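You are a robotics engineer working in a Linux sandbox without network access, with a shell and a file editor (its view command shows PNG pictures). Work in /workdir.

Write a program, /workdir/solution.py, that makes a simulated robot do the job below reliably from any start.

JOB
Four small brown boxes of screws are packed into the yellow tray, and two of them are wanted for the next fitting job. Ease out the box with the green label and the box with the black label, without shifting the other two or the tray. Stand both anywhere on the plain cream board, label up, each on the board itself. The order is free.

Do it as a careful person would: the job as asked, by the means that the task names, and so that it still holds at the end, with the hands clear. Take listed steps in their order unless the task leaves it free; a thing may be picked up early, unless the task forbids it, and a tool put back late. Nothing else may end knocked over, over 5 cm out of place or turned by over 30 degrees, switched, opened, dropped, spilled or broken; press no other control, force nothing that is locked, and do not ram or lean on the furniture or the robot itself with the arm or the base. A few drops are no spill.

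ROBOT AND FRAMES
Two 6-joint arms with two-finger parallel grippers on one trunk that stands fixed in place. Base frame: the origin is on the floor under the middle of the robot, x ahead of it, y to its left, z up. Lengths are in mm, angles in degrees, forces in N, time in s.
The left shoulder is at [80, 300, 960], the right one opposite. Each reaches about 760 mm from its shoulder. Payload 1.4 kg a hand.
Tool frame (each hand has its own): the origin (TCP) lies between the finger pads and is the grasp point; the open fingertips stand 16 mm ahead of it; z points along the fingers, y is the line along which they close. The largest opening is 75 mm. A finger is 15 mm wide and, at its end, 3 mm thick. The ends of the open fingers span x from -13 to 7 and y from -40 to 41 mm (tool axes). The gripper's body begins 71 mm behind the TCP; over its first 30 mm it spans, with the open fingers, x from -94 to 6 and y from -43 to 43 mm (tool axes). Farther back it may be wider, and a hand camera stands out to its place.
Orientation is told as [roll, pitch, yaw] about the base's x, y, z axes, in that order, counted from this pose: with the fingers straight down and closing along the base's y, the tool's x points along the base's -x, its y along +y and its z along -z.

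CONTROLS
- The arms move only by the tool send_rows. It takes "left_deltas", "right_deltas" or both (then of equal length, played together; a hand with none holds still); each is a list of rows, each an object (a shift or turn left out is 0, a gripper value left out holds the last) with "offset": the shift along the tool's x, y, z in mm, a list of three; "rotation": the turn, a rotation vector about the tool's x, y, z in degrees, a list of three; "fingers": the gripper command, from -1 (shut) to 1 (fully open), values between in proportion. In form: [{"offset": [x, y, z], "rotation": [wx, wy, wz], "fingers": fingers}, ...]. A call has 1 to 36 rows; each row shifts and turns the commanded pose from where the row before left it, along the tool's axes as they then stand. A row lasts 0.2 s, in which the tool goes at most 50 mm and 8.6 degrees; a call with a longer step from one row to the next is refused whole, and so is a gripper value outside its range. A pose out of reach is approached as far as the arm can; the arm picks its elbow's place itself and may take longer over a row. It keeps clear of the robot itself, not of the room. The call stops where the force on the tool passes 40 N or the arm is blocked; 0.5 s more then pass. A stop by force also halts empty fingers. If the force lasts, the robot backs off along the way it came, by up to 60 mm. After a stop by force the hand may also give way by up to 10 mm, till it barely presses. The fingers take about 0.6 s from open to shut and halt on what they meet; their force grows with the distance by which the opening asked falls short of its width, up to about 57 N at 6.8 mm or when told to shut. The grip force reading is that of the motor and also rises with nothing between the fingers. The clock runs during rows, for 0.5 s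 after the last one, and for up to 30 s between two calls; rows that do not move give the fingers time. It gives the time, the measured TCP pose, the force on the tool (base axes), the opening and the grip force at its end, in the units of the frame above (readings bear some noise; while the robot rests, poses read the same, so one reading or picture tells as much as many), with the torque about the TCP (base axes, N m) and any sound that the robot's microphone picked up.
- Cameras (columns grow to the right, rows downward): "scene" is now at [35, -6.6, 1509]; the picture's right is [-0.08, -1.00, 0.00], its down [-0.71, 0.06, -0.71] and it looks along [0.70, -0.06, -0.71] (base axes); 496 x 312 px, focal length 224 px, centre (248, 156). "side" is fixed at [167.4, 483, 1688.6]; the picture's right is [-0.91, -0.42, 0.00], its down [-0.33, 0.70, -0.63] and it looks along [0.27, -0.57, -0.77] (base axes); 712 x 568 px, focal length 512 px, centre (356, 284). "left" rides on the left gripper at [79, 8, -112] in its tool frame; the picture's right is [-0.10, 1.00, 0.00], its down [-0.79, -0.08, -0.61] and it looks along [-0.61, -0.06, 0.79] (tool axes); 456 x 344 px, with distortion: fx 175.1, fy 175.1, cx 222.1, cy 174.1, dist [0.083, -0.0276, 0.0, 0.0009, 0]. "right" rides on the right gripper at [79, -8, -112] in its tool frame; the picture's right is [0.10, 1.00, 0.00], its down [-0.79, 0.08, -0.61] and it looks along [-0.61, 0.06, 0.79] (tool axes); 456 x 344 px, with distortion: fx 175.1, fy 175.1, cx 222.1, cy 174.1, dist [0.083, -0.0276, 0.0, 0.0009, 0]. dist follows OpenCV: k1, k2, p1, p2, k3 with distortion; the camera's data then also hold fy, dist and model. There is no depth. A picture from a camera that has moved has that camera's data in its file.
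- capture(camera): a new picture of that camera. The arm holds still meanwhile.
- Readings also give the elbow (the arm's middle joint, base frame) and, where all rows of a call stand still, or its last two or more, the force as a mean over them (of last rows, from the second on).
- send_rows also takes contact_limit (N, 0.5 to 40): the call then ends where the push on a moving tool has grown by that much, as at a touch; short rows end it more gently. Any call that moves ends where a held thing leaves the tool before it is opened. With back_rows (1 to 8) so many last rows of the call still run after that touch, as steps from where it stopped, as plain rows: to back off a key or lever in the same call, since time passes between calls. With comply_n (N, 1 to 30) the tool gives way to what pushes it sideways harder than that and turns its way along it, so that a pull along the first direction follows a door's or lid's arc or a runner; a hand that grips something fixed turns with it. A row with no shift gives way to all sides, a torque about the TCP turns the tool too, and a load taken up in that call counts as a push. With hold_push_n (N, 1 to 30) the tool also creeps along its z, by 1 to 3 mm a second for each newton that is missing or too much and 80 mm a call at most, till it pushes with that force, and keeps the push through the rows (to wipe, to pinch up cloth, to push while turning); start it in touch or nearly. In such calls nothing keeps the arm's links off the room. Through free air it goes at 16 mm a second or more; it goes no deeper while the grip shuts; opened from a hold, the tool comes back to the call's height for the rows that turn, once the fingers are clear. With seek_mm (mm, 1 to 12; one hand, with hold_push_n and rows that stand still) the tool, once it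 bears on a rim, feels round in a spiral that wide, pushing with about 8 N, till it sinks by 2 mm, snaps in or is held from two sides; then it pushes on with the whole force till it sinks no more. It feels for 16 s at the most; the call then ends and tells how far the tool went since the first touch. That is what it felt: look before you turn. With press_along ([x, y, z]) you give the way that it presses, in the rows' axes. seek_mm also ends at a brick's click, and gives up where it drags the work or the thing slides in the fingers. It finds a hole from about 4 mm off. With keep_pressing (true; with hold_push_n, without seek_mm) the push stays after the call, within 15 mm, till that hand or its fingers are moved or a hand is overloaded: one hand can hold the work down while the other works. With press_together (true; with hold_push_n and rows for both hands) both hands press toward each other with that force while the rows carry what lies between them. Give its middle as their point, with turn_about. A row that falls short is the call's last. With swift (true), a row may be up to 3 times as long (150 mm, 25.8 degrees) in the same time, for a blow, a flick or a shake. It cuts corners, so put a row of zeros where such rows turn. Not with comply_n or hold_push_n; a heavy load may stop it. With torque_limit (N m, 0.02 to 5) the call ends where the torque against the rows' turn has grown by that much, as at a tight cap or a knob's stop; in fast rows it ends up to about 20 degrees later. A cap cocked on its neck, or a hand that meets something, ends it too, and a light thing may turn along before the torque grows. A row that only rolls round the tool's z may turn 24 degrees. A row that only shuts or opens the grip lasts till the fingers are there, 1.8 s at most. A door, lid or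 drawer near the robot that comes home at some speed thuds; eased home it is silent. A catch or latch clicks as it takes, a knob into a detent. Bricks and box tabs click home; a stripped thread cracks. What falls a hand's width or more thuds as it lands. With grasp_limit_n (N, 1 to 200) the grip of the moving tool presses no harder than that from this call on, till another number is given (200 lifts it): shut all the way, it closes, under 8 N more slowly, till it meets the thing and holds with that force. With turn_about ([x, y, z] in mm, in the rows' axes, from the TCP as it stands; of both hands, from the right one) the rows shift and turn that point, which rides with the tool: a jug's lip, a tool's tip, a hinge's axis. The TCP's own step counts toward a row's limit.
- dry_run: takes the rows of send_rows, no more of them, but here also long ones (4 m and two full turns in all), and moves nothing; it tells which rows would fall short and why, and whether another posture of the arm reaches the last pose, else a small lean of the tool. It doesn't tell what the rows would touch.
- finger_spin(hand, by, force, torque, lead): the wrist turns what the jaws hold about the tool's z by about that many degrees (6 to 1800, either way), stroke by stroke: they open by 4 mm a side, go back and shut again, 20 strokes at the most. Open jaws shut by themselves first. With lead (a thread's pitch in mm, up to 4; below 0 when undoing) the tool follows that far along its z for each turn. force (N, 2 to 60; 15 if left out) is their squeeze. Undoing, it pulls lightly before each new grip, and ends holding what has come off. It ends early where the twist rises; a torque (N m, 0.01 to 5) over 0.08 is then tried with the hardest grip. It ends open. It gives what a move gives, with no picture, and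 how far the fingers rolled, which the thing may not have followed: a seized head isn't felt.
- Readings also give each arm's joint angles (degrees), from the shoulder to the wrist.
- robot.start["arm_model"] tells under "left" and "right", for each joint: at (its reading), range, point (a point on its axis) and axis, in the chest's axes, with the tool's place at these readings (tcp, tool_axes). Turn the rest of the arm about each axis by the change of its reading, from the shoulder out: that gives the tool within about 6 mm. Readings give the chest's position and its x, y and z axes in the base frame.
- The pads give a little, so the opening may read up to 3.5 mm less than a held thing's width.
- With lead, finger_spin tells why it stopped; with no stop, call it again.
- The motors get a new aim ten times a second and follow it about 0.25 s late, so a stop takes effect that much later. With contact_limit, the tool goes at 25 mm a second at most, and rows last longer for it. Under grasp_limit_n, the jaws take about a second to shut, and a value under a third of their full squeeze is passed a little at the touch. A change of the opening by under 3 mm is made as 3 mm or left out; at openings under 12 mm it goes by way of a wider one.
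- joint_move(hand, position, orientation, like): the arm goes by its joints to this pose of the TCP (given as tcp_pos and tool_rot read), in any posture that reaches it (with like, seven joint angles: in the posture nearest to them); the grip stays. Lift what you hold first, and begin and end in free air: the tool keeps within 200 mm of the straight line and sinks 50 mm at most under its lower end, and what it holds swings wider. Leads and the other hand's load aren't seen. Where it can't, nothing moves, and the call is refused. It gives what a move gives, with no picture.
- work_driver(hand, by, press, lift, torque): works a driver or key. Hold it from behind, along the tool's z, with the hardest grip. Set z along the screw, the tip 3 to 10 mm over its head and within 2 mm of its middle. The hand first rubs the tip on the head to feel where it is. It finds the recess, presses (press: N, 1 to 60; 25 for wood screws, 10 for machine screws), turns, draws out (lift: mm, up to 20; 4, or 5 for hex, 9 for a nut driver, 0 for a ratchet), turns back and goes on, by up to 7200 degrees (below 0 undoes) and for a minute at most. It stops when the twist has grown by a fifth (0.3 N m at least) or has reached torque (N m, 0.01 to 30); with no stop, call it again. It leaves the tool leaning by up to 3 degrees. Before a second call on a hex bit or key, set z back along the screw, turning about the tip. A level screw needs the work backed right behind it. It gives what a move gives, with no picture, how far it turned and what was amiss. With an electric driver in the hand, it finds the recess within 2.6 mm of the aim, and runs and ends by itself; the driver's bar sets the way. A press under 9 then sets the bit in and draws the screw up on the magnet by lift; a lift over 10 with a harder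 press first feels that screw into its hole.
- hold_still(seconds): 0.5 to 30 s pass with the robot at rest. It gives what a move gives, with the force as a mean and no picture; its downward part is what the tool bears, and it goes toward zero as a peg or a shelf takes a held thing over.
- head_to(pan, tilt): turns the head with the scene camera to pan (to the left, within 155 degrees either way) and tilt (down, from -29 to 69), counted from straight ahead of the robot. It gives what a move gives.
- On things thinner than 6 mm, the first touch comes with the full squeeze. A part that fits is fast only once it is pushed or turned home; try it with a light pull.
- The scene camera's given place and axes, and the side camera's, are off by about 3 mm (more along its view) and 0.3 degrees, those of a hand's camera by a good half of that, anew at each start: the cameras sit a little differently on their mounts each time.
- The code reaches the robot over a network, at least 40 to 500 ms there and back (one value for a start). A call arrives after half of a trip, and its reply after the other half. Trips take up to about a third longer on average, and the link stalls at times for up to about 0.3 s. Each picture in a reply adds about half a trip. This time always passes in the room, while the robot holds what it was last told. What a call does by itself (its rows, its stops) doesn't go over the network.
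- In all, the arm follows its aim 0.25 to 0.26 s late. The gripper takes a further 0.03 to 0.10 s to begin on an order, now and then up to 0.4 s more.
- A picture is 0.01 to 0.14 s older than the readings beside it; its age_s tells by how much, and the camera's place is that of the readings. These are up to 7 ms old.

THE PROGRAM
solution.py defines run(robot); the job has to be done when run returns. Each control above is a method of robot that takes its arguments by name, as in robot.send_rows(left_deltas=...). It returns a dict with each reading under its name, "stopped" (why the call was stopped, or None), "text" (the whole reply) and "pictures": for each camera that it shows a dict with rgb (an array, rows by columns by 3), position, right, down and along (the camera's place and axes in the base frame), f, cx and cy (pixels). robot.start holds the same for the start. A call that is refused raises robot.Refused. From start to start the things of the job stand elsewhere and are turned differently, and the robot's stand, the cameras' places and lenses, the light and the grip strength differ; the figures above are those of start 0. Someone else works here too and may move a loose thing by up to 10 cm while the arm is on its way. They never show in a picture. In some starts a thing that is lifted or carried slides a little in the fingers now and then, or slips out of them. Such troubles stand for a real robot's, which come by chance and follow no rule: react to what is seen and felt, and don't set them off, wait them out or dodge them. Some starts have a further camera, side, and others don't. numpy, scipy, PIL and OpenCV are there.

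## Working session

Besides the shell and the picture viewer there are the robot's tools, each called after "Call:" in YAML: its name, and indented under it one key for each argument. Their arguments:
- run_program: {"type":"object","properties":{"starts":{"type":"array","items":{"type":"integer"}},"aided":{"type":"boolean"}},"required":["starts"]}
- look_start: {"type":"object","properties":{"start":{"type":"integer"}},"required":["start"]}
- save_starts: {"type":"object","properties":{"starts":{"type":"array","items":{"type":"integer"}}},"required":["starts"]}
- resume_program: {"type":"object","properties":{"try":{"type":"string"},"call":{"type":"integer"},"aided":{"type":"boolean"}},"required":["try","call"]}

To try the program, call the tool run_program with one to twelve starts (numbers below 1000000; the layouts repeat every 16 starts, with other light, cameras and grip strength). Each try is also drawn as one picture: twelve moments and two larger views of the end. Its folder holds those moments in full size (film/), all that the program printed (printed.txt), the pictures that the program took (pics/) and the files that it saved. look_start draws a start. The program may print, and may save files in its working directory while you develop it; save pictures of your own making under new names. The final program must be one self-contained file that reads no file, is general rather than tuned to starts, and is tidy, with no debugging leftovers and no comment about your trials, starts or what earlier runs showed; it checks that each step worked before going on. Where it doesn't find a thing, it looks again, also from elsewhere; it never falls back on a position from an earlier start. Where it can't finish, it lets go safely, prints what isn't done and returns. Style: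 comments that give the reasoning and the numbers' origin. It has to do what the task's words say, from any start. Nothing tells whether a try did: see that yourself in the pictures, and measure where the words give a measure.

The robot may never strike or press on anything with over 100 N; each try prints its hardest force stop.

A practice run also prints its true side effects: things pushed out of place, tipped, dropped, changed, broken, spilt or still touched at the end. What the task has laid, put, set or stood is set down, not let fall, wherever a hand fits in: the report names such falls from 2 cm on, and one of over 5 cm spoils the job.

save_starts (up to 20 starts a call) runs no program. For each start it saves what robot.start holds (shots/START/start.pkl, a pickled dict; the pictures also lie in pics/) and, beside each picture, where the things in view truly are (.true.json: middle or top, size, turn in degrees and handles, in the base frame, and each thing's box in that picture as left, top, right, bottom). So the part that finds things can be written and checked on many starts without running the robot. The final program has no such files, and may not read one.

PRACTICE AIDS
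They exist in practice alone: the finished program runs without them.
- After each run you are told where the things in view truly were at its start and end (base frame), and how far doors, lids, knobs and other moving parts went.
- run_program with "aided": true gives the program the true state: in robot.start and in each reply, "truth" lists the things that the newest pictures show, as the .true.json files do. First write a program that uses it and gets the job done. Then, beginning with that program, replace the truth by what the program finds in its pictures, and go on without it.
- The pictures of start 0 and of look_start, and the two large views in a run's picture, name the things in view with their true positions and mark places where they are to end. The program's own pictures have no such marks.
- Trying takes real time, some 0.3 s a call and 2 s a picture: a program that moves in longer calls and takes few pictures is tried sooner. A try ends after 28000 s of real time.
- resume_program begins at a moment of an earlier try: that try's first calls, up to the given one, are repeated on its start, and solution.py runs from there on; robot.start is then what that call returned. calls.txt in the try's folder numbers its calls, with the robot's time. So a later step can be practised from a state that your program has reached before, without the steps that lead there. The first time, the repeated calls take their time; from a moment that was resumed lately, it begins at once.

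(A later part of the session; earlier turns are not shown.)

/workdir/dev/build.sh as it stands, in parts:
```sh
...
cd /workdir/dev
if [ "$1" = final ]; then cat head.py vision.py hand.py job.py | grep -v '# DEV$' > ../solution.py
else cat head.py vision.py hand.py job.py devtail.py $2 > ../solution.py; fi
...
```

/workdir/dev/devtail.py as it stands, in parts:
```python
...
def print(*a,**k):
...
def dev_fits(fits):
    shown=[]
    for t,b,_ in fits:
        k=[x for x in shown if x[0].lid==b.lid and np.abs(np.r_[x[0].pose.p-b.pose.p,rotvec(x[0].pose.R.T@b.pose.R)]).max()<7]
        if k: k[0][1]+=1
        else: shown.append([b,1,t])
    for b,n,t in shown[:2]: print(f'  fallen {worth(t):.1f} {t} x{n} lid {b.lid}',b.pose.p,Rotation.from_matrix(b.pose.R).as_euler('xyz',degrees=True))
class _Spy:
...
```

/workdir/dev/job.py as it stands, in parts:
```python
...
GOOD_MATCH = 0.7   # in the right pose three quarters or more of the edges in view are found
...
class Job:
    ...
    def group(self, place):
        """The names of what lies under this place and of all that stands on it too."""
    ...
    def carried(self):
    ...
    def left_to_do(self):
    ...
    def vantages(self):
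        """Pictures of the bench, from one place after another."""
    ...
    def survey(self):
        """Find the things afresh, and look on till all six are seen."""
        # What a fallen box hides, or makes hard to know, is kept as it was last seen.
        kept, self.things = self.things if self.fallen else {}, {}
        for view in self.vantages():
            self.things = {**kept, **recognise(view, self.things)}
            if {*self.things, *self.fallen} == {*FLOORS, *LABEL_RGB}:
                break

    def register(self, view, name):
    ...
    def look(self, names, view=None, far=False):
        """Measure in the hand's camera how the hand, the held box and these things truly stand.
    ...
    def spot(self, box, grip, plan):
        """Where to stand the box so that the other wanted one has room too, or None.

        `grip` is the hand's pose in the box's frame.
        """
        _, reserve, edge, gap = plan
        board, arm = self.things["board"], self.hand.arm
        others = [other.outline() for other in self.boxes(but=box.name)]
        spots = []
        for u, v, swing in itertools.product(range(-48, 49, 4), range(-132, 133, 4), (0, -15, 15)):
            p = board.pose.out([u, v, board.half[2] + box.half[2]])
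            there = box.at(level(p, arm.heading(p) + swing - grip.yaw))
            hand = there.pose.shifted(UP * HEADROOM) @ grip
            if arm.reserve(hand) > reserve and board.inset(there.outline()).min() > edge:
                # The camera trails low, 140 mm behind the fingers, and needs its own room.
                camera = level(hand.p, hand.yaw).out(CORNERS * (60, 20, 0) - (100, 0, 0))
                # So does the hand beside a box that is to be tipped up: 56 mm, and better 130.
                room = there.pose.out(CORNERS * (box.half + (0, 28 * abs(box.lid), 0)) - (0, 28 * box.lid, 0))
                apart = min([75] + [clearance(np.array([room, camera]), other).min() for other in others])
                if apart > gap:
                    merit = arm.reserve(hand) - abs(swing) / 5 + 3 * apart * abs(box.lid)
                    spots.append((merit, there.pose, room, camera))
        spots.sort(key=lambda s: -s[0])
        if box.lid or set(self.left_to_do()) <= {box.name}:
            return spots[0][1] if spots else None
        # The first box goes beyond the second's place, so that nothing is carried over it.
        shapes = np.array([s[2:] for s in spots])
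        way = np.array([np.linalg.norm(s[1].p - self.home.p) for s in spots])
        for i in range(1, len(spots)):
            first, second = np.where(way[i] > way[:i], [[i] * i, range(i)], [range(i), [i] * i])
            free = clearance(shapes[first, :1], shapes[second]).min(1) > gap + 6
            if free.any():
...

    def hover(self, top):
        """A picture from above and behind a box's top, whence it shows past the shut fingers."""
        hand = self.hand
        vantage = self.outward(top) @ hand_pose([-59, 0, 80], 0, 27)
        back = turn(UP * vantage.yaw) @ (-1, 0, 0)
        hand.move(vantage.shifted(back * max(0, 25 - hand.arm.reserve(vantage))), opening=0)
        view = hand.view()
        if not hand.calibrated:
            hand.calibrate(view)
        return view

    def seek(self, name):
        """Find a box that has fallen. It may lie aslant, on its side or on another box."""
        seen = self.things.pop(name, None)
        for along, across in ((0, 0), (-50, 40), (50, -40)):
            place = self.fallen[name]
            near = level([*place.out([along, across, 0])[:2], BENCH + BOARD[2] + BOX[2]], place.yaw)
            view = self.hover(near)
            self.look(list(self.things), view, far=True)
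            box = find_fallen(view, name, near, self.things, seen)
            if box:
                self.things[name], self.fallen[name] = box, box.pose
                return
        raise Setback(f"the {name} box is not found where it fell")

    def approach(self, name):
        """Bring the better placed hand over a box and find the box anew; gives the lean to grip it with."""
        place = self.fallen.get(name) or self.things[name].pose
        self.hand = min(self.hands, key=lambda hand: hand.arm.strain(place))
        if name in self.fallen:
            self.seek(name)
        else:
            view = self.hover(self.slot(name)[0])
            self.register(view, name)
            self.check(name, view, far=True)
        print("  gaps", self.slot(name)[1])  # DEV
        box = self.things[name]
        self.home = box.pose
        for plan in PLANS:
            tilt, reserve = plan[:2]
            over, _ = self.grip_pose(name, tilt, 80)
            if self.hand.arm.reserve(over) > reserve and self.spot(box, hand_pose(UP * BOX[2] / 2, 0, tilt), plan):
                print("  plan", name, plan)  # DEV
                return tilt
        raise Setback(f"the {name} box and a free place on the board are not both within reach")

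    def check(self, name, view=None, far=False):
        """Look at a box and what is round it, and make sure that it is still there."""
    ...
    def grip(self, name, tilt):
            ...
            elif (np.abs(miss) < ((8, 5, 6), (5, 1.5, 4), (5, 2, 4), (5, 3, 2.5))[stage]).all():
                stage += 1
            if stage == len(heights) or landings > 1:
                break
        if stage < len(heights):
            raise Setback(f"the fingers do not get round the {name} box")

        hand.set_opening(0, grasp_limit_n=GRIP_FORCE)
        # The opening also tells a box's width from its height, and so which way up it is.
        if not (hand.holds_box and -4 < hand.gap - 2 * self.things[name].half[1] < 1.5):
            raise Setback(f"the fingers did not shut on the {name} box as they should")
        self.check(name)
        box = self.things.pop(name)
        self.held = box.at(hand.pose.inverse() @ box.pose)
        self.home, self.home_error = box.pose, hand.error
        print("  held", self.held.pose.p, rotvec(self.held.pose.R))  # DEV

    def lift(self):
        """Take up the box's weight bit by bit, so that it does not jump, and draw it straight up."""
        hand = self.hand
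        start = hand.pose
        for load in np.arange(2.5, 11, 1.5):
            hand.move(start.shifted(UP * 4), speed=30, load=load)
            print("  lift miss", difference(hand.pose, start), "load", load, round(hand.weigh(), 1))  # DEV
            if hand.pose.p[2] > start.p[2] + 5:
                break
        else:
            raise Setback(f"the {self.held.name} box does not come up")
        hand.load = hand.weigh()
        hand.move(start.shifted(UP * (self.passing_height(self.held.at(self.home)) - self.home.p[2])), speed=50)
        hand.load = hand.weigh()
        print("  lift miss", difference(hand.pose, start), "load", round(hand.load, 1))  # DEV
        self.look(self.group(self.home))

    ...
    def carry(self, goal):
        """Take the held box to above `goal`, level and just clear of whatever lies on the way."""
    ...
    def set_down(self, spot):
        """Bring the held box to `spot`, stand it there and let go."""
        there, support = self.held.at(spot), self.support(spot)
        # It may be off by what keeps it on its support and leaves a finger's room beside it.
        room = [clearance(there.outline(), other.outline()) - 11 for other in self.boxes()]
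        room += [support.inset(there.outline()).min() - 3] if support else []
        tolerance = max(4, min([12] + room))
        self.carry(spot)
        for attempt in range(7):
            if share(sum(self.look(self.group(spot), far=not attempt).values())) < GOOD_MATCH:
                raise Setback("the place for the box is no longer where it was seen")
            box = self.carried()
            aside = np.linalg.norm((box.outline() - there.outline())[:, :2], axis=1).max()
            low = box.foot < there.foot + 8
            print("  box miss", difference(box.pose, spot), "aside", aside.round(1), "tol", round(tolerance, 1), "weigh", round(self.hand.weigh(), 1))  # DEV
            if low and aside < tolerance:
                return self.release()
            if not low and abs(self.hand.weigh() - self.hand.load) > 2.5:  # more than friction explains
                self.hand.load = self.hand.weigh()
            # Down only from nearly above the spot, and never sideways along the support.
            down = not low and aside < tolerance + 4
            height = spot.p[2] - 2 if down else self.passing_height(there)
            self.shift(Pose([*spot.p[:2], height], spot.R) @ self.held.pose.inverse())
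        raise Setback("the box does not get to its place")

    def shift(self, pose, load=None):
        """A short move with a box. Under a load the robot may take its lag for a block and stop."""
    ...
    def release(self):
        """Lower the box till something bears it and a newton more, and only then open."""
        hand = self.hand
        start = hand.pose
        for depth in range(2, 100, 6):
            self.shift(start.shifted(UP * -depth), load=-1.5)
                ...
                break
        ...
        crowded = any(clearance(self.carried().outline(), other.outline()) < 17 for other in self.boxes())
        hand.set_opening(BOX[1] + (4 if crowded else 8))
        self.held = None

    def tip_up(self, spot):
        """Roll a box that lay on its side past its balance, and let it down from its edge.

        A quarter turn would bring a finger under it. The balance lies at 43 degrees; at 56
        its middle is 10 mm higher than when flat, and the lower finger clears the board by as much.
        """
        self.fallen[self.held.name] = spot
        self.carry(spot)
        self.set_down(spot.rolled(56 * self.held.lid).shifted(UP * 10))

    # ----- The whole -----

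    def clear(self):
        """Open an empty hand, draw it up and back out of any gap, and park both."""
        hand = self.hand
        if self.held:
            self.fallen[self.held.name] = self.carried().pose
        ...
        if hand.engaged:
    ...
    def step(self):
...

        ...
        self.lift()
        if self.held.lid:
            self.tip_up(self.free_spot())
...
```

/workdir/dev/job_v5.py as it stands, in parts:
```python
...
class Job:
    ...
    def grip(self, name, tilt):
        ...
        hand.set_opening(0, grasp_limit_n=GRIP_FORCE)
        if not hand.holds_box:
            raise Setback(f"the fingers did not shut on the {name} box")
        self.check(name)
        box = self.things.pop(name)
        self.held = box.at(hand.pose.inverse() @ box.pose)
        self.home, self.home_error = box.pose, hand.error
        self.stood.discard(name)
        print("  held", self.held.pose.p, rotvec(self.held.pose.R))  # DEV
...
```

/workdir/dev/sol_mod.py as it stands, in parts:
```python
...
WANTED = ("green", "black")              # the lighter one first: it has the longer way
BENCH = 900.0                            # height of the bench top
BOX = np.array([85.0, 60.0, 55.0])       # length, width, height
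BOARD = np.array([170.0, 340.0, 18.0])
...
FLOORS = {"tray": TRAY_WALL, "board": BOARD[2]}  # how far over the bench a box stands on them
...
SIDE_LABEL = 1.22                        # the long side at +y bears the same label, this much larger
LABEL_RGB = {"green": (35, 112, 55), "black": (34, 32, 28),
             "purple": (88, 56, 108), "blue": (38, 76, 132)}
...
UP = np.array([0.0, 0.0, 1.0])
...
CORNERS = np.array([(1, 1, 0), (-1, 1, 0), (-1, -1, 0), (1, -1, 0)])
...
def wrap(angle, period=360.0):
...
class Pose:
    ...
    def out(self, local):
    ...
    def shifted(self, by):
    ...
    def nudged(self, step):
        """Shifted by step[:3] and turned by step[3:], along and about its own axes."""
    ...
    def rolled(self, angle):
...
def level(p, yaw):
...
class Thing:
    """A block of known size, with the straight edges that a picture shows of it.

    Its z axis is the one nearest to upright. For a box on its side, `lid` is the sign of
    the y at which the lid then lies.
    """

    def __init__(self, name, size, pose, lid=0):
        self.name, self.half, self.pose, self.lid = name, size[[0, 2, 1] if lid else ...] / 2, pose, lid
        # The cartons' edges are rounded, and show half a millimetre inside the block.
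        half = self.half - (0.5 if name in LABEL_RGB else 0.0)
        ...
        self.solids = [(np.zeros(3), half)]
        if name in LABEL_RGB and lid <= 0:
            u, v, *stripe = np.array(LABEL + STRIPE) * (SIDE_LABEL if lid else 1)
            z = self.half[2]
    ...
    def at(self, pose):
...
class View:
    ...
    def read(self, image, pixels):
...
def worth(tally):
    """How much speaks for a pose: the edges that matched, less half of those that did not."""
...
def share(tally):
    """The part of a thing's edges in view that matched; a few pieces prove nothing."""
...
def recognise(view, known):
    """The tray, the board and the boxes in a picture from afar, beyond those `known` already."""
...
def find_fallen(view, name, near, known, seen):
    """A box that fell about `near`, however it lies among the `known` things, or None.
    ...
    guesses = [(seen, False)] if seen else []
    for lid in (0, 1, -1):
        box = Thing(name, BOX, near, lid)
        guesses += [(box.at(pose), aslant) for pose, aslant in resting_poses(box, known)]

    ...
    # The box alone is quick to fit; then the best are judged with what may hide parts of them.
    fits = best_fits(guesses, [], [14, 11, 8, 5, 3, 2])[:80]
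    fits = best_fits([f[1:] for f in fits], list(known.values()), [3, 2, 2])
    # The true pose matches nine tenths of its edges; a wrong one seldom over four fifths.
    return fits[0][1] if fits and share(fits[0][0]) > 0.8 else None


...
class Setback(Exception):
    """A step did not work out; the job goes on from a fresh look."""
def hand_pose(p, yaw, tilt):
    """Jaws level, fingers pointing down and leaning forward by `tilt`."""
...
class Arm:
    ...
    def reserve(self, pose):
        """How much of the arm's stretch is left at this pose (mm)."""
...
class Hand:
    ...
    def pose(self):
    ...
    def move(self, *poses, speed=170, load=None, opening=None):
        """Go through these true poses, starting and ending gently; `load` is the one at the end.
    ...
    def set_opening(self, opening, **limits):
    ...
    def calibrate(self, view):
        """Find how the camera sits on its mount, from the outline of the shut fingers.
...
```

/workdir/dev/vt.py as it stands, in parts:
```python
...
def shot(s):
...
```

```bash
cd /workdir/runs; grep -A400 "dropped at" 020_start1011/dev.txt | grep -vE "  miss|  held|slab" | cut -c1-200 | head -110
```

```text
Setback: dropped at 195
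[54] t=109.6 r 8 rows [549.0, -49.4, 1143.3] [2.8, -65.0, 9.2] F [5.0, 2.7, 3.0] gap 0.0 3.5 
[55] t=113.9 r 17 rows [249.5, -471.2, 1039.6] [-0.3, -14.8, -34.9] F [-0.8, 3.3, -2.9] gap 0.0 4.1 
 #25 survey  tray:0.74/36[ 579. -265.  918.]-1 purple:0.94/26[ 578. -151.  930.]1 blue:0.97/20[ 579. -373.  930.]-1
[58] t=124.4 r 15 rows [485.3, -56.7, 1060.5] [1.0, -29.3, 10.1] F [2.1, 0.8, 0.9] gap 0.0 3.8 
 #26 far err [-2.  -7.9 -4.2] [-0.7  1.8 -1.1] step [-2.  -7.9 -4.2 -0.7  1.8 -1.1] tray:0.88/39 board:1.00/46 green:0.98/29 purple:0.96/33 blue:1.00/1
  fallen 12.8 [15.5 20.8] x1 lid 0 [609.3 -83.1 939.9] [24.9 -6.2  5.9]
  fallen 11.9 [18.4 31.6] x2 lid -1 [ 620.9 -137.2  988. ] [ 0.   0.  10.7]
[60] t=145.0 r 3 rows [449.4, -16.2, 1054.9] [0.1, -28.4, 11.9] F [6.9, 4.2, 3.9] gap 0.0 3.1 
 #27 far err [-1.2 -7.  -3.5] [-1.1  1.8 -1.1] step [ 0.6  1.   0.7 -0.4 -0.  -0. ] tray:0.90/42 board:0.99/38 green:0.95/21 purple:1.00/32
  fallen 18.2 [20.7 25.7] x3 lid -1 [625.7 -87.3 933. ] [0.  0.  0.3]
  fallen 16.7 [21.2 30.3] x1 lid -1 [572.5 -79.  942.9] [12.5  4.3 -0.5]
  gaps [30.   6.7]
Setback: the black box and a free place on the board are not both within reach
[62] t=164.1 r 16 rows [249.8, -470.1, 1040.9] [0.2, -14.8, -35.2] F [-2.1, 2.4, -3.4] gap 0.0 3.8 
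 #28 survey  tray:0.75/36[ 581. -260.  918.]2 purple:0.96/26[ 578. -151.  930.]0 blue:1.00/20[ 578. -373.  930.]-0
[65] t=174.6 r 15 rows [497.7, -85.8, 1057.7] [1.0, -29.2, -0.4] F [-6.2, -3.0, -4.4] gap 0.0 3.7 
 #29 far err [-2.8 -6.1 -6.1] [-0.6  1.6 -1.2] step [-2.8 -6.1 -6.1 -0.6  1.6 -1.2] tray:0.84/49 board:0.93/45 green:0.96/34 purple:0.95/32 blue:0.96/19
  fallen 21.0 [21. 21.] x16 lid 1 [597.9 -16.5 948. ] [ 0.   0.  11.5]
  fallen 16.1 [21. 31.] x16 lid -1 [597.9 -16.5 948. ] [ 0.   0.  11.8]
  gaps [26.7 30. ]
  plan black (57, 5, 8, 20)
[67] t=194.7 r 10 rows [592.5, -13.5, 1024.4] [-0.1, -58.8, 12.6] F [0.4, 0.7, 3.8] gap 65.2 0.0 
 #30 far err [-0.3 -5.7 -7.7] [-0.8  2.5 -0.9] step [-2.2  0.2 -1.  -0.5  0.9  0.4] board:1.00/6 green:0.88/50 black:1.00/25
[69] t=197.4 r 3 rows [593.9, -10.7, 1007.9] [0.2, -59.3, 12.2] F [0.7, 0.0, 2.0] gap 65.2 0.1 
 #31 look err [-1.  -6.4 -8.7] [-0.3  1.7 -0.6] step [-0.7 -0.8 -1.   0.5 -0.8  0.3] board:1.00/6 green:0.84/55 black:1.00/35
[71] t=199.6 r 3 rows [594.8, -10.5, 996.0] [0.2, -58.9, 11.8] F [2.9, 1.7, 2.8] gap 65.2 0.0 
 #32 look err [-1.  -6.4 -8.6] [-0.4  1.6 -0.6] step [ 0.1 -0.   0.1 -0.1 -0.  -0. ] board:1.00/7 green:0.95/41 black:0.89/32
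[73] t=201.7 r 3 rows [594.8, -11.2, 981.7] [0.1, -58.7, 11.8] F [-0.5, -0.6, 2.6] gap 58.3 0.1 
 #33 look err [-1.7 -5.7 -8. ] [-0.4  1.5 -0.6] step [-0.6  0.7  0.5 -0.1 -0.1  0. ] board:1.00/8 green:1.00/29 black:1.00/24
[75] t=203.8 r 2 rows [594.6, -11.1, 981.6] [0.0, -58.7, 11.9] F [-0.1, -0.6, 1.9] gap 54.4 20.6 
 #34 look err [-1.5 -6.2 -8. ] [-0.4  1.5 -0.6] step [ 0.1 -0.5  0.   0.  -0.1 -0. ] board:1.00/8 green:0.93/29 black:0.93/24
[77] t=206.3 r 5 rows [594.4, -11.2, 983.4] [-0.1, -58.5, 11.7] F [-3.4, -3.6, -4.0] gap 54.4 20.9 
   TRUTH black [600.0, -15.0, 948.0] -169 90
  lift miss [-0.2  0.1  1.8 -0.1  0.2 -0.2] load 2.5 2.3
[78] t=207.8 r 3 rows [595.5, -12.5, 984.6] [-0.2, -58.6, 11.7] F [0.5, 0.7, -6.4] gap 54.4 21.0 
   TRUTH black [600.0, -14.0, 948.0] -169 90
  lift miss [ 0.9 -1.2  3.  -0.1  0.1 -0.3] load 4.0 4.3
[79] t=209.3 r 3 rows [594.9, -10.5, 985.3] [0.0, -58.8, 12.1] F [6.2, 3.9, -4.0] gap 54.4 21.2 
   TRUTH black [600.0, -14.0, 948.0] -168 90
  lift miss [ 0.4  0.8  3.7 -0.  -0.1  0.2] load 5.5 5.6
[80] t=210.8 r 3 rows [595.6, -10.5, 986.7] [0.2, -59.1, 11.5] F [1.9, 0.8, -7.2] gap 54.4 20.9 
   TRUTH black [601.0, -13.0, 949.0] -169 90
  lift miss [ 1.1  0.8  5.   0.2 -0.4 -0.2] load 7.0 6.4
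[81] t=212.3 r 3 rows [597.8, -12.4, 1011.5] [0.8, -59.8, 10.9] F [-1.6, 0.0, -8.7] gap 54.4 21.0 
   TRUTH black [602.0, -13.0, 974.0] -169 90
  lift miss [ 3.4 -1.  29.8  0.6 -1.  -0.3] load 5.3
 #35 held  black:0.86/24
 #36 look err [ -2.7  -4.  -10.9] [0.1 1.4 0.5] step [-1.2  2.  -2.8  0.4 -0.1  1.1] board:1.00/4 green:0.73/55
  spot [616.4  -3.8 948. ] 28 reserve 53
[83] t=216.2 r 6 rows [611.4, -1.9, 1006.8] [-0.6, -57.8, 28.2] F [-10.7, -4.6, -8.7] gap 54.4 20.5 
   TRUTH black [613.0, -1.0, 970.0] -153 90
[84] t=220.6 r 17 rows [629.1, -31.8, 994.9] [68.9, -29.2, -25.5] F [0.0, 0.2, -3.8] gap 54.4 20.7 
   TRUTH black [625.0, -12.0, 971.0] -155 34
 #37 held  black:0.92/24
 #38 far err [-5.6 -3.2 -8.5] [-0.7  2.4 -0.1] step [ 0.9 -7.5  0.6 -0.8  1.9 -1.5] board:1.00/23 green:0.90/12
  box miss [ 3.  -8.2 12.7 -1.9  1.8 -1.9] aside 10.7 tol 12 weigh 7.3
[86] t=223.3 r 4 rows [627.2, -25.3, 980.8] [71.4, -30.5, -25.1] F [1.6, 0.1, -3.3] gap 54.4 21.3 
   TRUTH black [625.0, -8.0, 957.0] -153 34
 #39 held  black:0.78/24
 #40 look err [ 0.  -6.9 -8.7] [-0.5  3.3  0.1] step [ 5.2 -3.8  0.1  0.2  0.9  0.1] board:1.00/19 green:1.00/8
  box miss [ 6.5 -6.3 -0.9 -0.2  0.6 -0.2] aside 9.3 tol 12 weigh 6.6
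[88] t=226.7 r 9 rows [627.0, -25.2, 977.2] [71.5, -30.0, -25.3] F [3.9, 0.1, 4.1] gap 54.4 20.7 
   TRUTH black [625.0, -8.0, 957.0] -153 33
  borne -1.0 [-0.3  0.7 -3.7  0.2  0.4 -0.2]
[89] t=228.2 r 3 rows [627.1, -25.3, 978.0] [71.6, -30.1, -25.3] F [3.3, 0.7, 2.2] gap 54.4 20.6 
[90] t=229.6 r 2 rows [627.2, -25.4, 977.5] [71.5, -30.1, -25.4] F [2.5, -0.2, 1.0] gap 68.4 0.1 
   TRUTH black [627.0, -13.0, 956.0] -153 26
[91] t=232.1 r 8 rows [567.6, -82.4, 1031.0] [71.1, -29.8, -25.3] F [9.5, 1.9, -0.3] gap 68.4 0.0 
   TRUTH black [630.0, -25.0, 945.0] -157 0
   TRUTH purple [563.0, -172.0, 930.0] 165 0
   TRUTH tray [579.0, -261.0, 917.0] 90 0
   TRUTH blue [580.0, -372.0, 930.0] -180 0
[92] t=236.2 r 16 rows [249.7, -468.9, 1041.2] [-0.2, -14.5, -34.8] F [-1.8, 3.5, -2.4] gap 0.0 37.7 
 #41 survey  tray:0.72/36[ 579. -266.  918.]-1 board:1.00/25[591. 107. 909.]1 green:0.96/26[570.  68. 946.]21 blue:1.00/20[ 578. -373.  930.]0 purple:0.96/26[ 562. -174.  930.]-14 black:1.00/20[628. -
[95] t=247.4 r 15 rows [483.4, -73.3, 1055.5] [-0.3, -27.0, 27.9] F [-9.4, -6.4, -5.3] gap 0.0 44.7 
 #42 far err [-1.4 -7.2 -3.7] [-0.7  1.5 -1.1] step [-1.4 -7.2 -3.7 -0.7  1.5 -1.1] tray:0.83/25 board:0.96/37 green:0.98/24 purple:0.94/36
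  fallen 15.3 [21.  32.4] x1 lid -1 [ 623.6 -106.9  961.8] [19.5  0.9  2.3]
  fallen 14.1 [17.6 24.5] x1 lid -1 [ 557.6   90.  1003. ] [ 0.   0.  26.7]
[97] t=264.6 r 3 rows [457.1, -36.8, 1053.9] [-0.3, -28.0, 29.3] F [8.7, 5.2, 5.8] gap 0.0 44.6 
 #43 far err [-0.8 -7.2 -2.9] [-1.1  2.2 -1. ] step [ 0.4  0.   0.9 -0.3  0.7  0. ] tray:0.75/19 board:0.93/38 green:1.00/10 purple:0.93/37
  fallen 20.9 [20.9 20.9] x6 lid 0 [628.3 -27.  945.5] [ 0.  0. 23.]
  fallen 17.4 [20.3 26.1] x3 lid 0 [636.4 -59.1 949.9] [-20.3  -2.4   1.5]
  gaps [30. 30.]
  plan black (57, 5, 8, 20)
[99] t=282.9 r 9 rows [624.1, -22.2, 1013.7] [-1.7, -59.1, 25.2] F [0.2, 1.0, 2.5] gap 69.8 0.1 
 #44 far err [-2.1 -2.8 -8.3] [-0.7  2.4 -0.4] step [-2.6  3.4 -3.8 -0.3 -0.1  0.5] board:1.00/2 green:0.88/50 black:0.91/36
[101] t=285.7 r 3 rows [626.1, -25.8, 1002.5] [-1.0, -59.1, 24.3] F [9.6, 5.4, 3.0] gap 69.8 0.0 
 #45 look err [-2.7 -3.6 -9.6] [-0.1  1.9 -0.9] step [-0.6 -0.8 -1.2  0.5 -0.4 -0.5] board:1.00/4 green:0.93/35 black:1.00/40
[103] t=287.8 r 3 rows [627.8, -25.2, 993.3] [-1.3, -59.2, 25.0] F [-0.1, 0.9, 2.0] gap 69.8 0.0 
 #46 look err [-2.7 -3.6 -8.8] [-0.2  2.  -1.2] step [-0.   0.1  0.8 -0.   0.1 -0.3] board:0.77/5 green:0.92/35 black:0.97/36
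[105] t=290.0 r 3 rows [626.3, -25.3, 974.4] [-1.6, -58.7, 25.5] F [1.8, 2.1, 1.6] gap 62.8 0.0 
 #47 look err [-2.5 -3.9 -8.6] [-0.2  2.2 -0.3] step [ 0.2 -0.2  0.2  0.   0.2  0.9] board:0.88/14 green:0.94/27 black:0.91/24
[107] t=292.1 r 2 rows [626.2, -25.3, 974.1] [-1.5, -58.6, 25.4] F [-4.0, -2.9, 0.1] gap 59.4 22.6 
 #48 look err [-2.4 -4.3 -8.4] [-0.   2.4  0.1] step [ 0.1 -0.4  0.2  0.1  0.2  0.4] board:0.84/14 green:1.00/26 black:0.91/24
[109] t=294.6 r 5 rows [625.4, -25.8, 976.6] [-1.9, -58.0, 25.7] F [4.1, 1.9, -1.5] gap 59.4 22.1 
   TRUTH black [629.0, -26.0, 945.0] -157 0
  lift miss [-0.7 -0.3  2.4 -0.5  0.5 -0. ] load 2.5 3.0
[110] t=296.4 r 4 rows [626.7, -25.9, 977.6] [-1.4, -58.6, 25.4] F [11.5, 6.3, -1.0] gap 59.4 22.3 
   TRUTH black [630.0, -26.0, 945.0] -157 0
  lift miss [ 0.7 -0.3  3.4  0.   0.1  0.1] load 4.0 4.5
[111] t=298.0 r 3 rows [626.3, -23.6, 977.9] [-1.6, -59.0, 25.4] F [1.2, 0.9, -6.2] gap 59.2 21.8 
   TRUTH black [631.0, -25.0, 946.0] -157 0
  lift miss [ 0.3  2.   3.7  0.1 -0.3 -0.1] load 5.5 5.5
[112] t=300.0 r 3 rows [623.5, -26.7, 974.5] [-1.4, -57.6, 25.4] F [-1.9, -0.2, -0.7] gap 59.2 22.0 STOP stopped in row 3 (right hand): the arm was blocked; the commanded pose is now the measured one
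   TRUTH black [628.0, -27.0, 945.0] -157 0
Setback: stopped in row 3 (right hand): the arm was blocked; the commanded pose is now the measured one
[113] t=301.7 r 4 rows [631.8, -23.5, 1007.9] [-2.0, -61.4, 25.5] F [-4.1, -0.5, -8.7] gap 59.2 22.5 
   TRUTH black [637.0, -23.0, 976.0] -157 3
 #49 held  black:0.79/24
```

```bash
cd /workdir/runs; grep -A400 "^\[113\]" 020_start1011/dev.txt | grep -vE "  miss|slab" | cut -c1-200 | head -64
```

```text
[113] t=301.7 r 4 rows [631.8, -23.5, 1007.9] [-2.0, -61.4, 25.5] F [-4.1, -0.5, -8.7] gap 59.2 22.5 
   TRUTH black [637.0, -23.0, 976.0] -157 3
 #49 held  black:0.79/24
  held [14.3  0.2 14.4] [   1.5 -123.6   -1.1]
 #50 far err [ -2.7  -3.8 -12.9] [-0.1  2.4 -0.1] step [-0.7  0.3 -4.4 -0.  -0.1 -0.2] board:1.00/10 green:1.00/36
  box miss [ 5.4  2.4 29.9  1.  -2.6 -0.4] aside 6.2 tol 4 weigh 3.9
[115] t=304.8 r 5 rows [628.2, -26.0, 976.0] [-1.3, -58.8, 25.3] F [-3.3, -0.9, -4.0] gap 59.2 22.0 
   TRUTH black [631.0, -25.0, 946.0] -156 0
 #51 held  black:0.70/24
  held [13.7  0.5 14.9] [   1.5 -123.6   -1.1]
 #52 look err [ -3.5  -3.  -10. ] [-0.6  2.3  0. ] step [-0.3  1.   2.8 -0.5 -0.   0.1] board:0.93/10 green:0.94/27
  box miss [ 0.5  0.7  0.9 -0.4 -0.2  0.1] aside 0.9 tol 4 weigh 3.6
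[117] t=307.7 r 7 rows [628.0, -25.4, 973.1] [-1.1, -58.7, 25.4] F [0.0, 0.4, 4.8] gap 59.2 21.9 
   TRUTH black [632.0, -25.0, 945.0] -156 0
  borne -1.3 [ 0.   1.  -2.9  0.   0.1  0.2]
[118] t=309.2 r 3 rows [628.5, -25.3, 974.2] [-1.0, -59.1, 25.3] F [1.3, 2.0, 1.8] gap 59.2 22.1 
[119] t=310.6 r 2 rows [629.4, -25.0, 974.7] [-1.2, -59.3, 25.5] F [-3.6, -1.3, -0.2] gap 68.2 0.2 
[120] t=313.2 r 8 rows [559.7, -57.4, 1047.6] [-1.5, -60.7, 25.7] F [5.9, 1.9, 0.2] gap 68.2 0.1 
[121] t=317.5 r 17 rows [251.0, -469.4, 1031.6] [1.6, -15.6, -35.6] F [0.0, 2.7, -2.4] gap 0.0 22.9 
 #53 survey  tray:0.74/36[ 580. -266.  918.]-1 board:1.00/25[591. 107. 909.]1 green:0.94/26[570.  68. 946.]21 blue:1.00/20[ 578. -373.  930.]0 purple:0.98/26[ 562. -174.  930.]-15 black:0.97/20[630. -
[124] t=328.6 r 15 rows [494.0, -85.6, 1057.9] [0.1, -29.1, 22.9] F [-6.7, -4.1, -5.3] gap 0.0 23.5 
 #54 far err [-0.5 -7.3 -2.8] [-0.6  2.  -1. ] step [-0.5 -7.3 -2.8 -0.6  2.  -1. ] tray:0.84/24 board:0.97/39 green:1.00/28 purple:0.97/35
  fallen 15.7 [20.3 29.6] x1 lid -1 [ 613.9 -120.   967. ] [-30.3  -0.3  19.9]
  fallen 15.2 [18.6 25.6] x1 lid -1 [ 636.6 -105.   950.3] [13.5 -2.3  0.1]
[126] t=349.9 r 3 rows [466.4, -46.3, 1056.5] [-0.4, -30.3, 24.1] F [9.4, 5.9, 6.2] gap 0.0 23.1 
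 #55 far err [-0.8 -7.5 -3.5] [-0.9  2.  -0.9] step [-0.5 -0.1 -0.7 -0.3  0.   0.1] tray:0.81/25 board:0.91/39 green:1.00/22 purple:0.97/36
  fallen 18.6 [23.4 32.9] x1 lid 0 [ 568.1 -101.1  949.5] [14.7 -1.1  1.8]
  fallen 17.3 [22.  31.4] x1 lid -1 [ 599.8 -104.6  938.9] [12.2  7.8 22.2]
[128] t=367.6 r 4 rows [516.8, -111.5, 1060.4] [-0.1, -31.1, 23.7] F [-6.7, -2.6, -5.1] gap 0.0 23.2 
 #56 far err [-1.3 -4.6 -3.1] [-0.4  1.9 -0.5] step [-0.4  2.8  0.5  0.4 -0.1  0.4] tray:0.76/23 board:0.94/42 green:1.00/28 purple:0.90/41
  fallen 16.4 [16.4 16.4] x6 lid 0 [630.8 -27.6 945.5] [ 0.   0.  23.7]
  fallen 12.8 [14.2 17. ] x1 lid -1 [658.4 -73.7 952.5] [21.3 -1.2  0. ]
  gaps [30. 30.]
  plan black (57, 5, 8, 20)
[130] t=388.1 r 8 rows [629.7, -25.8, 1021.8] [-1.4, -60.6, 24.6] F [-8.3, -4.4, -1.3] gap 70.3 0.1 
 #57 far err [-0.6 -6.5 -9. ] [-0.1  2.  -0.5] step [-1.1 -2.6 -4.9  0.2 -0.  -0.3] board:0.78/4 green:1.00/46 black:1.00/35
[132] t=390.9 r 3 rows [628.9, -22.8, 1006.1] [-1.5, -59.2, 25.9] F [-1.4, -1.4, 0.7] gap 70.3 0.0 
 #58 look err [-0.8 -7.1 -8.9] [-0.1  1.9 -0.5] step [-0.2 -0.5  0.1 -0.  -0.1 -0. ] board:1.00/4 green:0.90/39 black:0.99/42
[134] t=392.8 r 2 rows [629.5, -20.6, 1006.3] [-1.3, -59.4, 26.2] F [-3.3, -1.2, 0.3] gap 70.3 0.0 
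 #59 look err [-0.8 -7.  -9.2] [-0.1  2.  -0.5] step [-0.1  0.1 -0.3  0.   0.1  0. ] board:0.80/4 green:0.90/39 black:0.99/42
[136] t=394.9 r 3 rows [631.6, -19.8, 992.5] [-2.1, -60.0, 26.8] F [0.9, -0.4, 1.6] gap 70.3 0.0 
 #60 look err [-1.  -7.  -9.3] [-0.2  2.  -0.5] step [-0.2  0.1 -0.1 -0.1 -0.  -0. ] board:1.00/7 green:0.87/35 black:0.95/36
[138] t=397.0 r 3 rows [632.5, -21.8, 979.9] [-1.6, -60.2, 26.4] F [-4.4, -3.4, -2.7] gap 63.4 0.1 
 #61 look err [-2.3 -4.2 -9.7] [-0.1  2.1 -0.2] step [-1.3  2.8 -0.3  0.   0.1  0.4] board:1.00/10 green:1.00/26 black:1.00/26
[140] t=399.2 r 2 rows [632.6, -22.2, 980.3] [-1.7, -60.3, 26.3] F [0.1, 1.5, 0.1] gap 59.2 21.8 
   TRUTH black [632.0, -24.0, 945.0] -156 0
 #62 look err [-2.2 -4.5 -9.7] [-0.1  2.  -0.2] step [ 0.1 -0.3 -0.   0.  -0.1 -0.1] board:0.90/11 green:1.00/26 black:1.00/26
  held [21.5  0.3 13.1] [  -0.  -121.6    0.1]
[142] t=401.7 r 5 rows [631.2, -23.6, 981.9] [-1.7, -59.7, 26.4] F [-2.9, -2.1, -5.5] gap 59.2 22.2 
   TRUTH black [630.0, -25.0, 946.0] -156 0
  lift miss [-1.3 -0.8  1.6 -0.3  0.5  0.1] load 2.5 2.3
[143] t=403.9 r 4 rows [630.8, -22.2, 979.7] [-1.7, -59.6, 26.5] F [-2.6, -1.4, -0.6] gap 59.2 21.4 STOP stopped in row 4 (right hand): the arm was blocked; the commanded pose is now the measured one
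   TRUTH black [630.0, -25.0, 945.0] -156 0
Setback: stopped in row 4 (right hand): the arm was blocked; the commanded pose is now the measured one
[144] t=405.6 r 4 rows [628.1, -25.7, 991.9] [-1.7, -58.1, 26.3] F [-6.7, -3.3, -8.0] gap 59.2 21.6 
   TRUTH black [626.0, -27.0, 955.0] -156 2
   TRUTH black [626.0, -27.0, 956.0] -156 2
 #63 held  black:1.00/26
  held [21.6  0.4 14.4] [  -0.  -121.6    0.1]
 #64 far err [-3.1 -3.9 -9.2] [-1.6  2.7  0.5] step [-0.6  0.7  0.4 -1.4  0.7  0.8] board:0.79/6 green:0.94/37
  box miss [-5.8 -2.9 11.5 -2.4  2.6  0.7] aside 6.9 tol 4 weigh 4.7
[146] t=408.4 r 4 rows [632.6, -24.7, 983.5] [-0.4, -61.9, 24.6] F [6.4, 4.5, -1.5] gap 59.2 22.2 
   TRUTH black [631.0, -26.0, 947.0] -156 2
 #65 held  black:1.00/26
```

```bash
cd /workdir/runs; grep -A900 "^\[146\]" 020_start1011/dev.txt | grep -E "TRUTH|Setback|spot|borne|plan|gap 6[0-9]" | cut -c1-150 | tail -22; grep -E "Setback|fallen|plan|spot" 020_start1001/dev.txt | cut -c1-130; grep -A60 "dropped at" 020_start1010/dev.txt | grep -E "TRUTH|fallen|gaps|  miss" | cut -c1-130
```

```text
Setback: the black box is not found where it fell
Setback: the black box is not found where it fell
  plan black (57, 5, 8, 20)
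[200] t=717.1 r 3 rows [630.6, -25.5, 980.8] [-1.7, -59.6, 26.3] F [1.9, 1.7, 0.9] gap 62.7 0.0 
[202] t=719.0 r 2 rows [629.4, -24.6, 979.4] [-1.7, -59.3, 26.7] F [-8.6, -3.5, -1.0] gap 62.7 0.1 
[204] t=721.0 r 2 rows [627.2, -21.9, 978.7] [-1.1, -59.1, 26.6] F [2.4, 1.3, 1.1] gap 62.8 0.2 
   TRUTH black [632.0, -25.0, 945.0] -156 0
   TRUTH black [630.0, -26.0, 946.0] -156 0
   TRUTH black [631.0, -24.0, 946.0] -156 0
   TRUTH black [633.0, -23.0, 948.0] -155 1
   TRUTH black [634.0, -24.0, 968.0] -156 1
  spot [611.  -11.5 945.5] 13 reserve 55
   TRUTH black [610.0, -13.0, 953.0] -169 1
   TRUTH black [609.0, -14.0, 952.0] -169 1
   TRUTH black [605.0, -16.0, 946.0] -169 1
  borne 0.6 [-5.  -1.3 -9.6 -0.7  1.6 -0.2]
  borne 0.2 [ -3.7  -3.9 -10.4  -0.2   1.2  -0.3]
   TRUTH black [607.0, -15.0, 946.0] -169 0
  borne -0.3 [ -2.6  -0.1 -12.2   0.    0.5  -0. ]
[220] t=745.2 r 2 rows [602.9, -11.9, 978.7] [-1.0, -57.7, 12.3] F [0.7, 0.4, 1.3] gap 68.2 0.0 
   TRUTH black [607.0, -15.0, 945.0] -169 0
[221] t=747.7 r 8 rows [526.1, -27.1, 1048.3] [-1.1, -57.8, 12.2] F [5.0, 2.7, 2.1] gap 68.2 0.0 
Setback: DROP ('green', 80)
  plan green (38, 30, 20, 30)
  spot [399.4 107.  945.5] 50 reserve 73
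Setback: dropped at 87
  fallen 33.9 [36.6 42. ] x4 lid -1 [ 474.9 -220.7  933. ] [ 0.   0.  -1.1]
  fallen 25.9 [32. 44.] x2 lid -1 [ 474.8 -237.   933. ] [ 0.   0.  -2.4]
  plan green (38, 30, 20, 30)
  spot [412.1   3.1 948. ] 41 reserve 125
  fallen 25.3 [25.3 25.3] x5 lid 0 [396.5  18.  945.5] [ 0.   0.  50.6]
  fallen 12.2 [18.1 29.7] x1 lid 0 [386.4   6.5 945.5] [ 0.   0.  48.9]
  plan green (38, 30, 20, 30)
Setback: the green box is no longer where it was seen
  fallen 8.5 [12.6 20.9] x4 lid 1 [341.7 124.5 948. ] [0.  0.  0.8]
  fallen 8.1 [16.3 32.7] x1 lid 1 [455.5 -81.9 976.2] [-28.    3.2  -0.2]
  fallen 8.8 [16.  30.4] x1 lid 1 [ 398.  -102.9  941.2] [14.3 -3.   6.1]
  fallen 5.9 [13.4 28.5] x1 lid 1 [412.6 -82.6 974.3] [-29.    0.2  -6.8]
  fallen 26.0 [26.5 27.6] x7 lid 0 [427.1 101.6 945.5] [ 0.   0.  48.9]
  fallen 14.4 [17.8 24.5] x2 lid 0 [436.6  93.1 945.5] [ 0.   0.  48.3]
  plan green (46, 20, 14, 24)
  spot [435.    8.8 945.5] 39 reserve 136
  plan black (38, 30, 20, 30)
Setback: stopped in row 9 (right hand): the held thing left the tool; the commanded pose is now the measured one
  fallen 25.5 [27.4 31.2] x5 lid 0 [ 485.3 -299.7  930.5] [0. 0. 3.]
  fallen 18.7 [22.9 31.4] x2 lid 0 [ 485.9 -312.   930.5] [0.  0.  2.3]
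  plan black (38, 30, 20, 30)
Setback: stopped in row 5 (right hand): the held thing left the tool; the commanded pose is now the measured one
  fallen 23.9 [26.4 31.2] x8 lid 0 [ 490.2 -299.4  930.5] [0.  0.  4.4]
  fallen 19.2 [22.  27.6] x4 lid 0 [ 505.4 -298.4  930.5] [0.  0.  5.4]
  plan black (38, 30, 20, 30)
  spot [400.7 106.4 945.5] 50 reserve 61
Setback: stopped in row 14 (right hand): the held thing left the tool; the commanded pose is now the measured one
  fallen 22.3 [29.1 42.7] x1 lid 0 [ 451.5 -127.2  985.5] [ 0.   0.  24.6]
  fallen 13.9 [18.7 28.3] x1 lid -1 [514.2 -95.  944.6] [26.4  0.5 27.1]
  fallen 26.8 [29.9 36.1] x3 lid 0 [ 451.3 -127.3  985.5] [ 0.   0.  25.2]
  fallen 14.3 [24.  43.3] x1 lid 0 [ 377.8 -110.2  945. ] [16.8 -0.3  6.1]
  plan black (38, 30, 20, 30)
Setback: stopped in row 1 (right hand): the held thing left the tool; the commanded pose is now the measured one
  fallen 17.3 [19.1 22.8] x2 lid 0 [ 452.8 -126.1  985.5] [ 0.   0.  25.2]
  fallen 10.7 [12.6 16.5] x1 lid -1 [493.6 -77.  950.1] [16.7  2.  30.4]
  plan black (38, 30, 20, 30)
  spot [399.3 106.6 945.5] 50 reserve 76
  fallen 20.2 [20.6 21.6] x11 lid 1 [437.5   6.1 948. ] [ 0.   0.  17.3]
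  fallen 18.6 [27.  43.9] x1 lid 0 [447.5 -94.5 985.5] [ 0.   0.  16.5]
  gaps [30. 30.]
  miss 36 [ 2.6 -1.9 -9.2] [-0.2  0.3  0.5] 65.0
  miss 36 [-0.4  0.8 -3.7] [-0.6  0.3  0.4] 65.0
  miss 23 [-1.8  0.9 -0. ] [-0.3  0.  -0.1] 65.0
  miss 8 [-1.   1.3 -0.2] [-0.3 -0.   0.1] 65.0
  miss None [-0.4 -0.6 -1. ] [ 0.5 -0.6 -0. ] 58.0
   TRUTH black [433.0, 8.0, 948.0] -162 90
   TRUTH black [432.0, 8.0, 949.0] -162 90
   TRUTH black [434.0, 9.0, 949.0] -163 90
   TRUTH black [437.0, 11.0, 953.0] -162 90
   TRUTH black [436.0, 11.0, 991.0] -162 90
   TRUTH black [420.0, 57.0, 965.0] -151 90
   TRUTH black [433.0, 52.0, 970.0] -155 34
   TRUTH black [427.0, 64.0, 973.0] -151 33
```

```bash
cd /workdir/dev; cp vision.py vision_v4.py; python3 - <<'E'
def sub(s,old,new,n=1):
    assert s.count(old)==n,(old,s.count(old))
    return s.replace(old,new)
s=open('vision.py').read()
s=sub(s,'''    Its z axis is the one nearest to upright. For a box on its side, `lid` is the sign of
    the y at which the lid then lies.
    """

    def __init__(self, name, size, pose, lid=0):
        self.name, self.half, self.pose, self.lid = name, size[[0, 2, 1] if lid else ...] / 2, pose, lid
''','''    Its z axis is the one nearest to upright. `turns` is the number of quarter turns about its x
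    that would stand a box label up: 1 or 2 with a plain side up, -1 with the side label up.
    """

    def __init__(self, name, size, pose, turns=0):
        self.name, self.pose, self.turns = name, pose, turns
        self.half = size[[0, 2, 1] if turns % 2 else ...] / 2
''')
s=sub(s,"if name in LABEL_RGB and lid <= 0:","if name in LABEL_RGB and turns <= 0:")
s=sub(s,"(SIDE_LABEL if lid else 1)","(SIDE_LABEL if turns else 1)")
s=sub(s,'''    for lid in (0, 1, -1):
        box = Thing(name, BOX, near, lid)
''','''    for turns in (0, 1, 2, -1):
        box = Thing(name, BOX, near, turns)
''')
s=sub(s,'''    # The true pose matches nine tenths of its edges; a wrong one seldom over four fifths.
    return fits[0][1] if fits and share(fits[0][0]) > 0.8 else None
''','''    # The true pose matches nine tenths of its edges; a wrong one seldom over four fifths.
    return next((box for tally, box, _ in fits if share(tally) > 0.8 and worth(tally) > 12), None)
''')
s=sub(s,"[14, 11, 8, 5, 3, 2])[:80]","[14, 11, 8, 5, 3, 2])[:100]")
open('vision.py','w').write(s)

s=open('job.py').read()
s=sub(s,'''        # What a fallen box hides, or makes hard to know, is kept as it was last seen.
        kept, self.things = self.things if self.fallen else {}, {}
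        for view in self.vantages():
            self.things = {**kept, **recognise(view, self.things)}
            if {*self.things, *self.fallen} == {*FLOORS, *LABEL_RGB}:
                break
''','''        before, self.things = self.things, {}
        try:
            for view in self.vantages():
                self.things = recognise(view, self.things)
                if {*self.things, *self.fallen, *(before if self.fallen else ())} == {*FLOORS, *LABEL_RGB}:
                    break
            # A box whose label shows no more may have tipped over.
            for name in {*WANTED} & {*before} - {*self.things}:
                self.fallen.setdefault(name, before[name].pose)
        finally:
            # What a fallen box hides, or makes hard to know, is kept as it was last seen.
            self.things = {**before, **self.things}
''')
s=sub(s,'''                room = there.pose.out(CORNERS * (box.half + (0, 28 * abs(box.lid), 0)) - (0, 28 * box.lid, 0))
''','''                room = there.pose.out(CORNERS * (box.half + (0, 28 * abs(tip), 0)) - (0, 28 * tip, 0))
''')
s=sub(s,"3 * apart * abs(box.lid)","3 * apart * abs(tip)")
s=sub(s,'''        board, arm = self.things["board"], self.hand.arm
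        others''','''        board, arm, tip = self.things["board"], self.hand.arm, np.sign(box.turns)
        others''')
s=sub(s,"if box.lid or set(self.left_to_do())","if tip or set(self.left_to_do())")
old=s[s.index("    def hover(self, top):"):s.index("    def approach(self, name):")]
new='''    def hover(self, top):
        """A picture from above and behind a box's top, whence it shows past the shut fingers."""
        hand = self.hand
        heading = hand.arm.heading(top.p)
        top = level(top.p, heading + np.clip(wrap(top.yaw - heading, 180), -25, 25))
        # More lean reaches farther, but brings the camera lower, so the hand then stays higher.
        for tilt, above in ((27, 80), (35, 95), (43, 110)):
            vantage = top @ hand_pose([-59, 0, above], 0, tilt)
            lack = 25 - hand.arm.reserve(vantage)
            if lack < 15:
                break
        hand.move(vantage.shifted(-top.R[:, 0] * max(0, lack)), opening=0)
        view = hand.view()
        if not hand.calibrated:
            hand.calibrate(view)
        return view

    def seek(self, name):
        """Find a box that has fallen. It may lie aslant, on its side or on another box."""
        box, place = self.things.pop(name, None), self.fallen[name]
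        for along, across in ((-50, 40), (50, -40), (0, 90), (0, 0)):
            near = level([*place.p[:2], BENCH + BOARD[2] + BOX[2]], place.yaw)
            view = self.hover(near)
            self.look(list(self.things), view, far=True)
            box = find_fallen(view, name, near, self.things, box)
            # A find counts only in the middle of the view, where a label could not be hidden.
            if box and np.linalg.norm((box.pose.p - near.p)[:2]) < 25:
                self.things[name], self.fallen[name] = box, box.pose
                return
            place = box.pose if box else self.fallen[name].nudged([along, across, 0, 0, 0, 0])
        raise Setback(f"the {name} box is not found where it fell")

'''
s=s.replace(old,new)
old=s[s.index("        # The opening also tells a box's width"):s.index("        self.check(name)\n        box = self.things.pop(name)")]
new='''        if not hand.holds_box:
            raise Setback(f"the fingers did not shut on the {name} box")
        box = self.things[name]
        if name in self.fallen and not -4 < hand.gap - 2 * box.half[1] < 1.5:
            # The opening tells a box's width from its height more surely than a picture does.
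            self.things[name] = Thing(name, BOX, box.pose, {0: -1, -1: 0, 1: 2, 2: 1}[box.turns])
'''
s=s.replace(old,new)
s=sub(s,'''            hand.move(start.shifted(UP * 4), speed=30, load=load)
''','''            self.shift(start.shifted(UP * 4), load=load)
''')
s=sub(s,'''            if share(sum(self.look(self.group(spot), far=not attempt).values())) < GOOD_MATCH:
''','''            matched, seen = sum(self.look(self.group(spot), far=not attempt).values())
            if seen - matched > max((1 - GOOD_MATCH) * seen, 6):  # a few pieces prove nothing
''')
s=sub(s,'''        hand.set_opening(BOX[1] + (4 if crowded else 8))
        self.held = None
''','''        hand.set_opening(BOX[1] + (4 if crowded else 8))
        box = self.carried()
        self.things[box.name], self.held = box.at(level(box.pose.p, box.pose.yaw)), None
''')
old=s[s.index("    def tip_up(self, spot):"):s.index("    # ----- The whole -----")]
new='''    def tip_up(self, spot):
        """Roll a box that does not stand label up past its balance, and let it down from its edge.

        A quarter turn would bring a finger under it. The balance lies at 43 or 47 degrees; at 56
        its middle is 10 mm higher than when flat, and the lower finger clears the board by as much.
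        """
        hand = self.hand
        self.fallen[self.held.name] = spot
        self.carry(spot)
        leaning = spot.rolled(56 * np.sign(self.held.turns)).shifted(UP * 10)
        self.set_down(leaning)
        # The hand lies low beside the box now, so it rises as soon as the fingers are off it.
        off = hand.pose.shifted(22 * leaning.R[:, 2])
        hand.move(off, off.shifted(UP * 35), speed=60)

'''
s=s.replace(old,new)
s=sub(s,"if self.held.lid:","if self.held.turns:")
open('job.py','w').write(s)
E
sed -i 's/t\.lid/t.turns/g; s/x\[0\]\.lid==b\.lid/x[0].turns==b.turns/; s/lid {b.lid}/turns {b.turns}/' devtail.py t29.py; grep -n "lid\b" vision.py job.py devtail.py | grep -v "#" | head -20
./build.sh final; cp ../solution.py sol_mod.py; cat > t32.py <<'E'
import vt
from sol_mod import *
class R: pass
for s in range(1000,1016):
    d,th=vt.shot(s);r=R();r.start=d;j=Job(r);arm=j.hand.arm
    print(s,[(round(25-arm.reserve(th[n].pose@level(UP*27.5,0)@hand_pose([-59,0,80],0,27))),round(arm.heading(th[n].pose.p))) for n in WANTED],end=' ')
E
python3 t32.py
```

```text
vision.py:463:    boxes = [Thing(name, BOX, lid.shifted(-UP * BOX[2] / 2)) for name, lid in lids.items()]
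1000 [(-37, 9), (-43, 0)] 1001 [(-71, 10), (-78, 0)] 1002 [(-11, 21), (-32, 12)] 1003 [(-37, 9), (-43, 0)] 1004 [(-37, 9), (-43, 0)] 1005 [(-37, 9), (-43, 0)] 1006 [(-11, 21), (-32, 12)] 1007 [(-37, 9), (-43, 0)] 1008 [(-37, 9), (-44, 0)] 1009 [(-71, 10), (-78, 0)] 1010 [(-60, 17), (-74, 7)] 1011 [(0, 8), (-6, 0)] 1012 [(-37, 9), (-43, 0)] 1013 [(-11, 21), (-32, 12)] 1014 [(-60, 17), (-75, 7)] 1015 [(-27, 15), (-41, 6)] 
```

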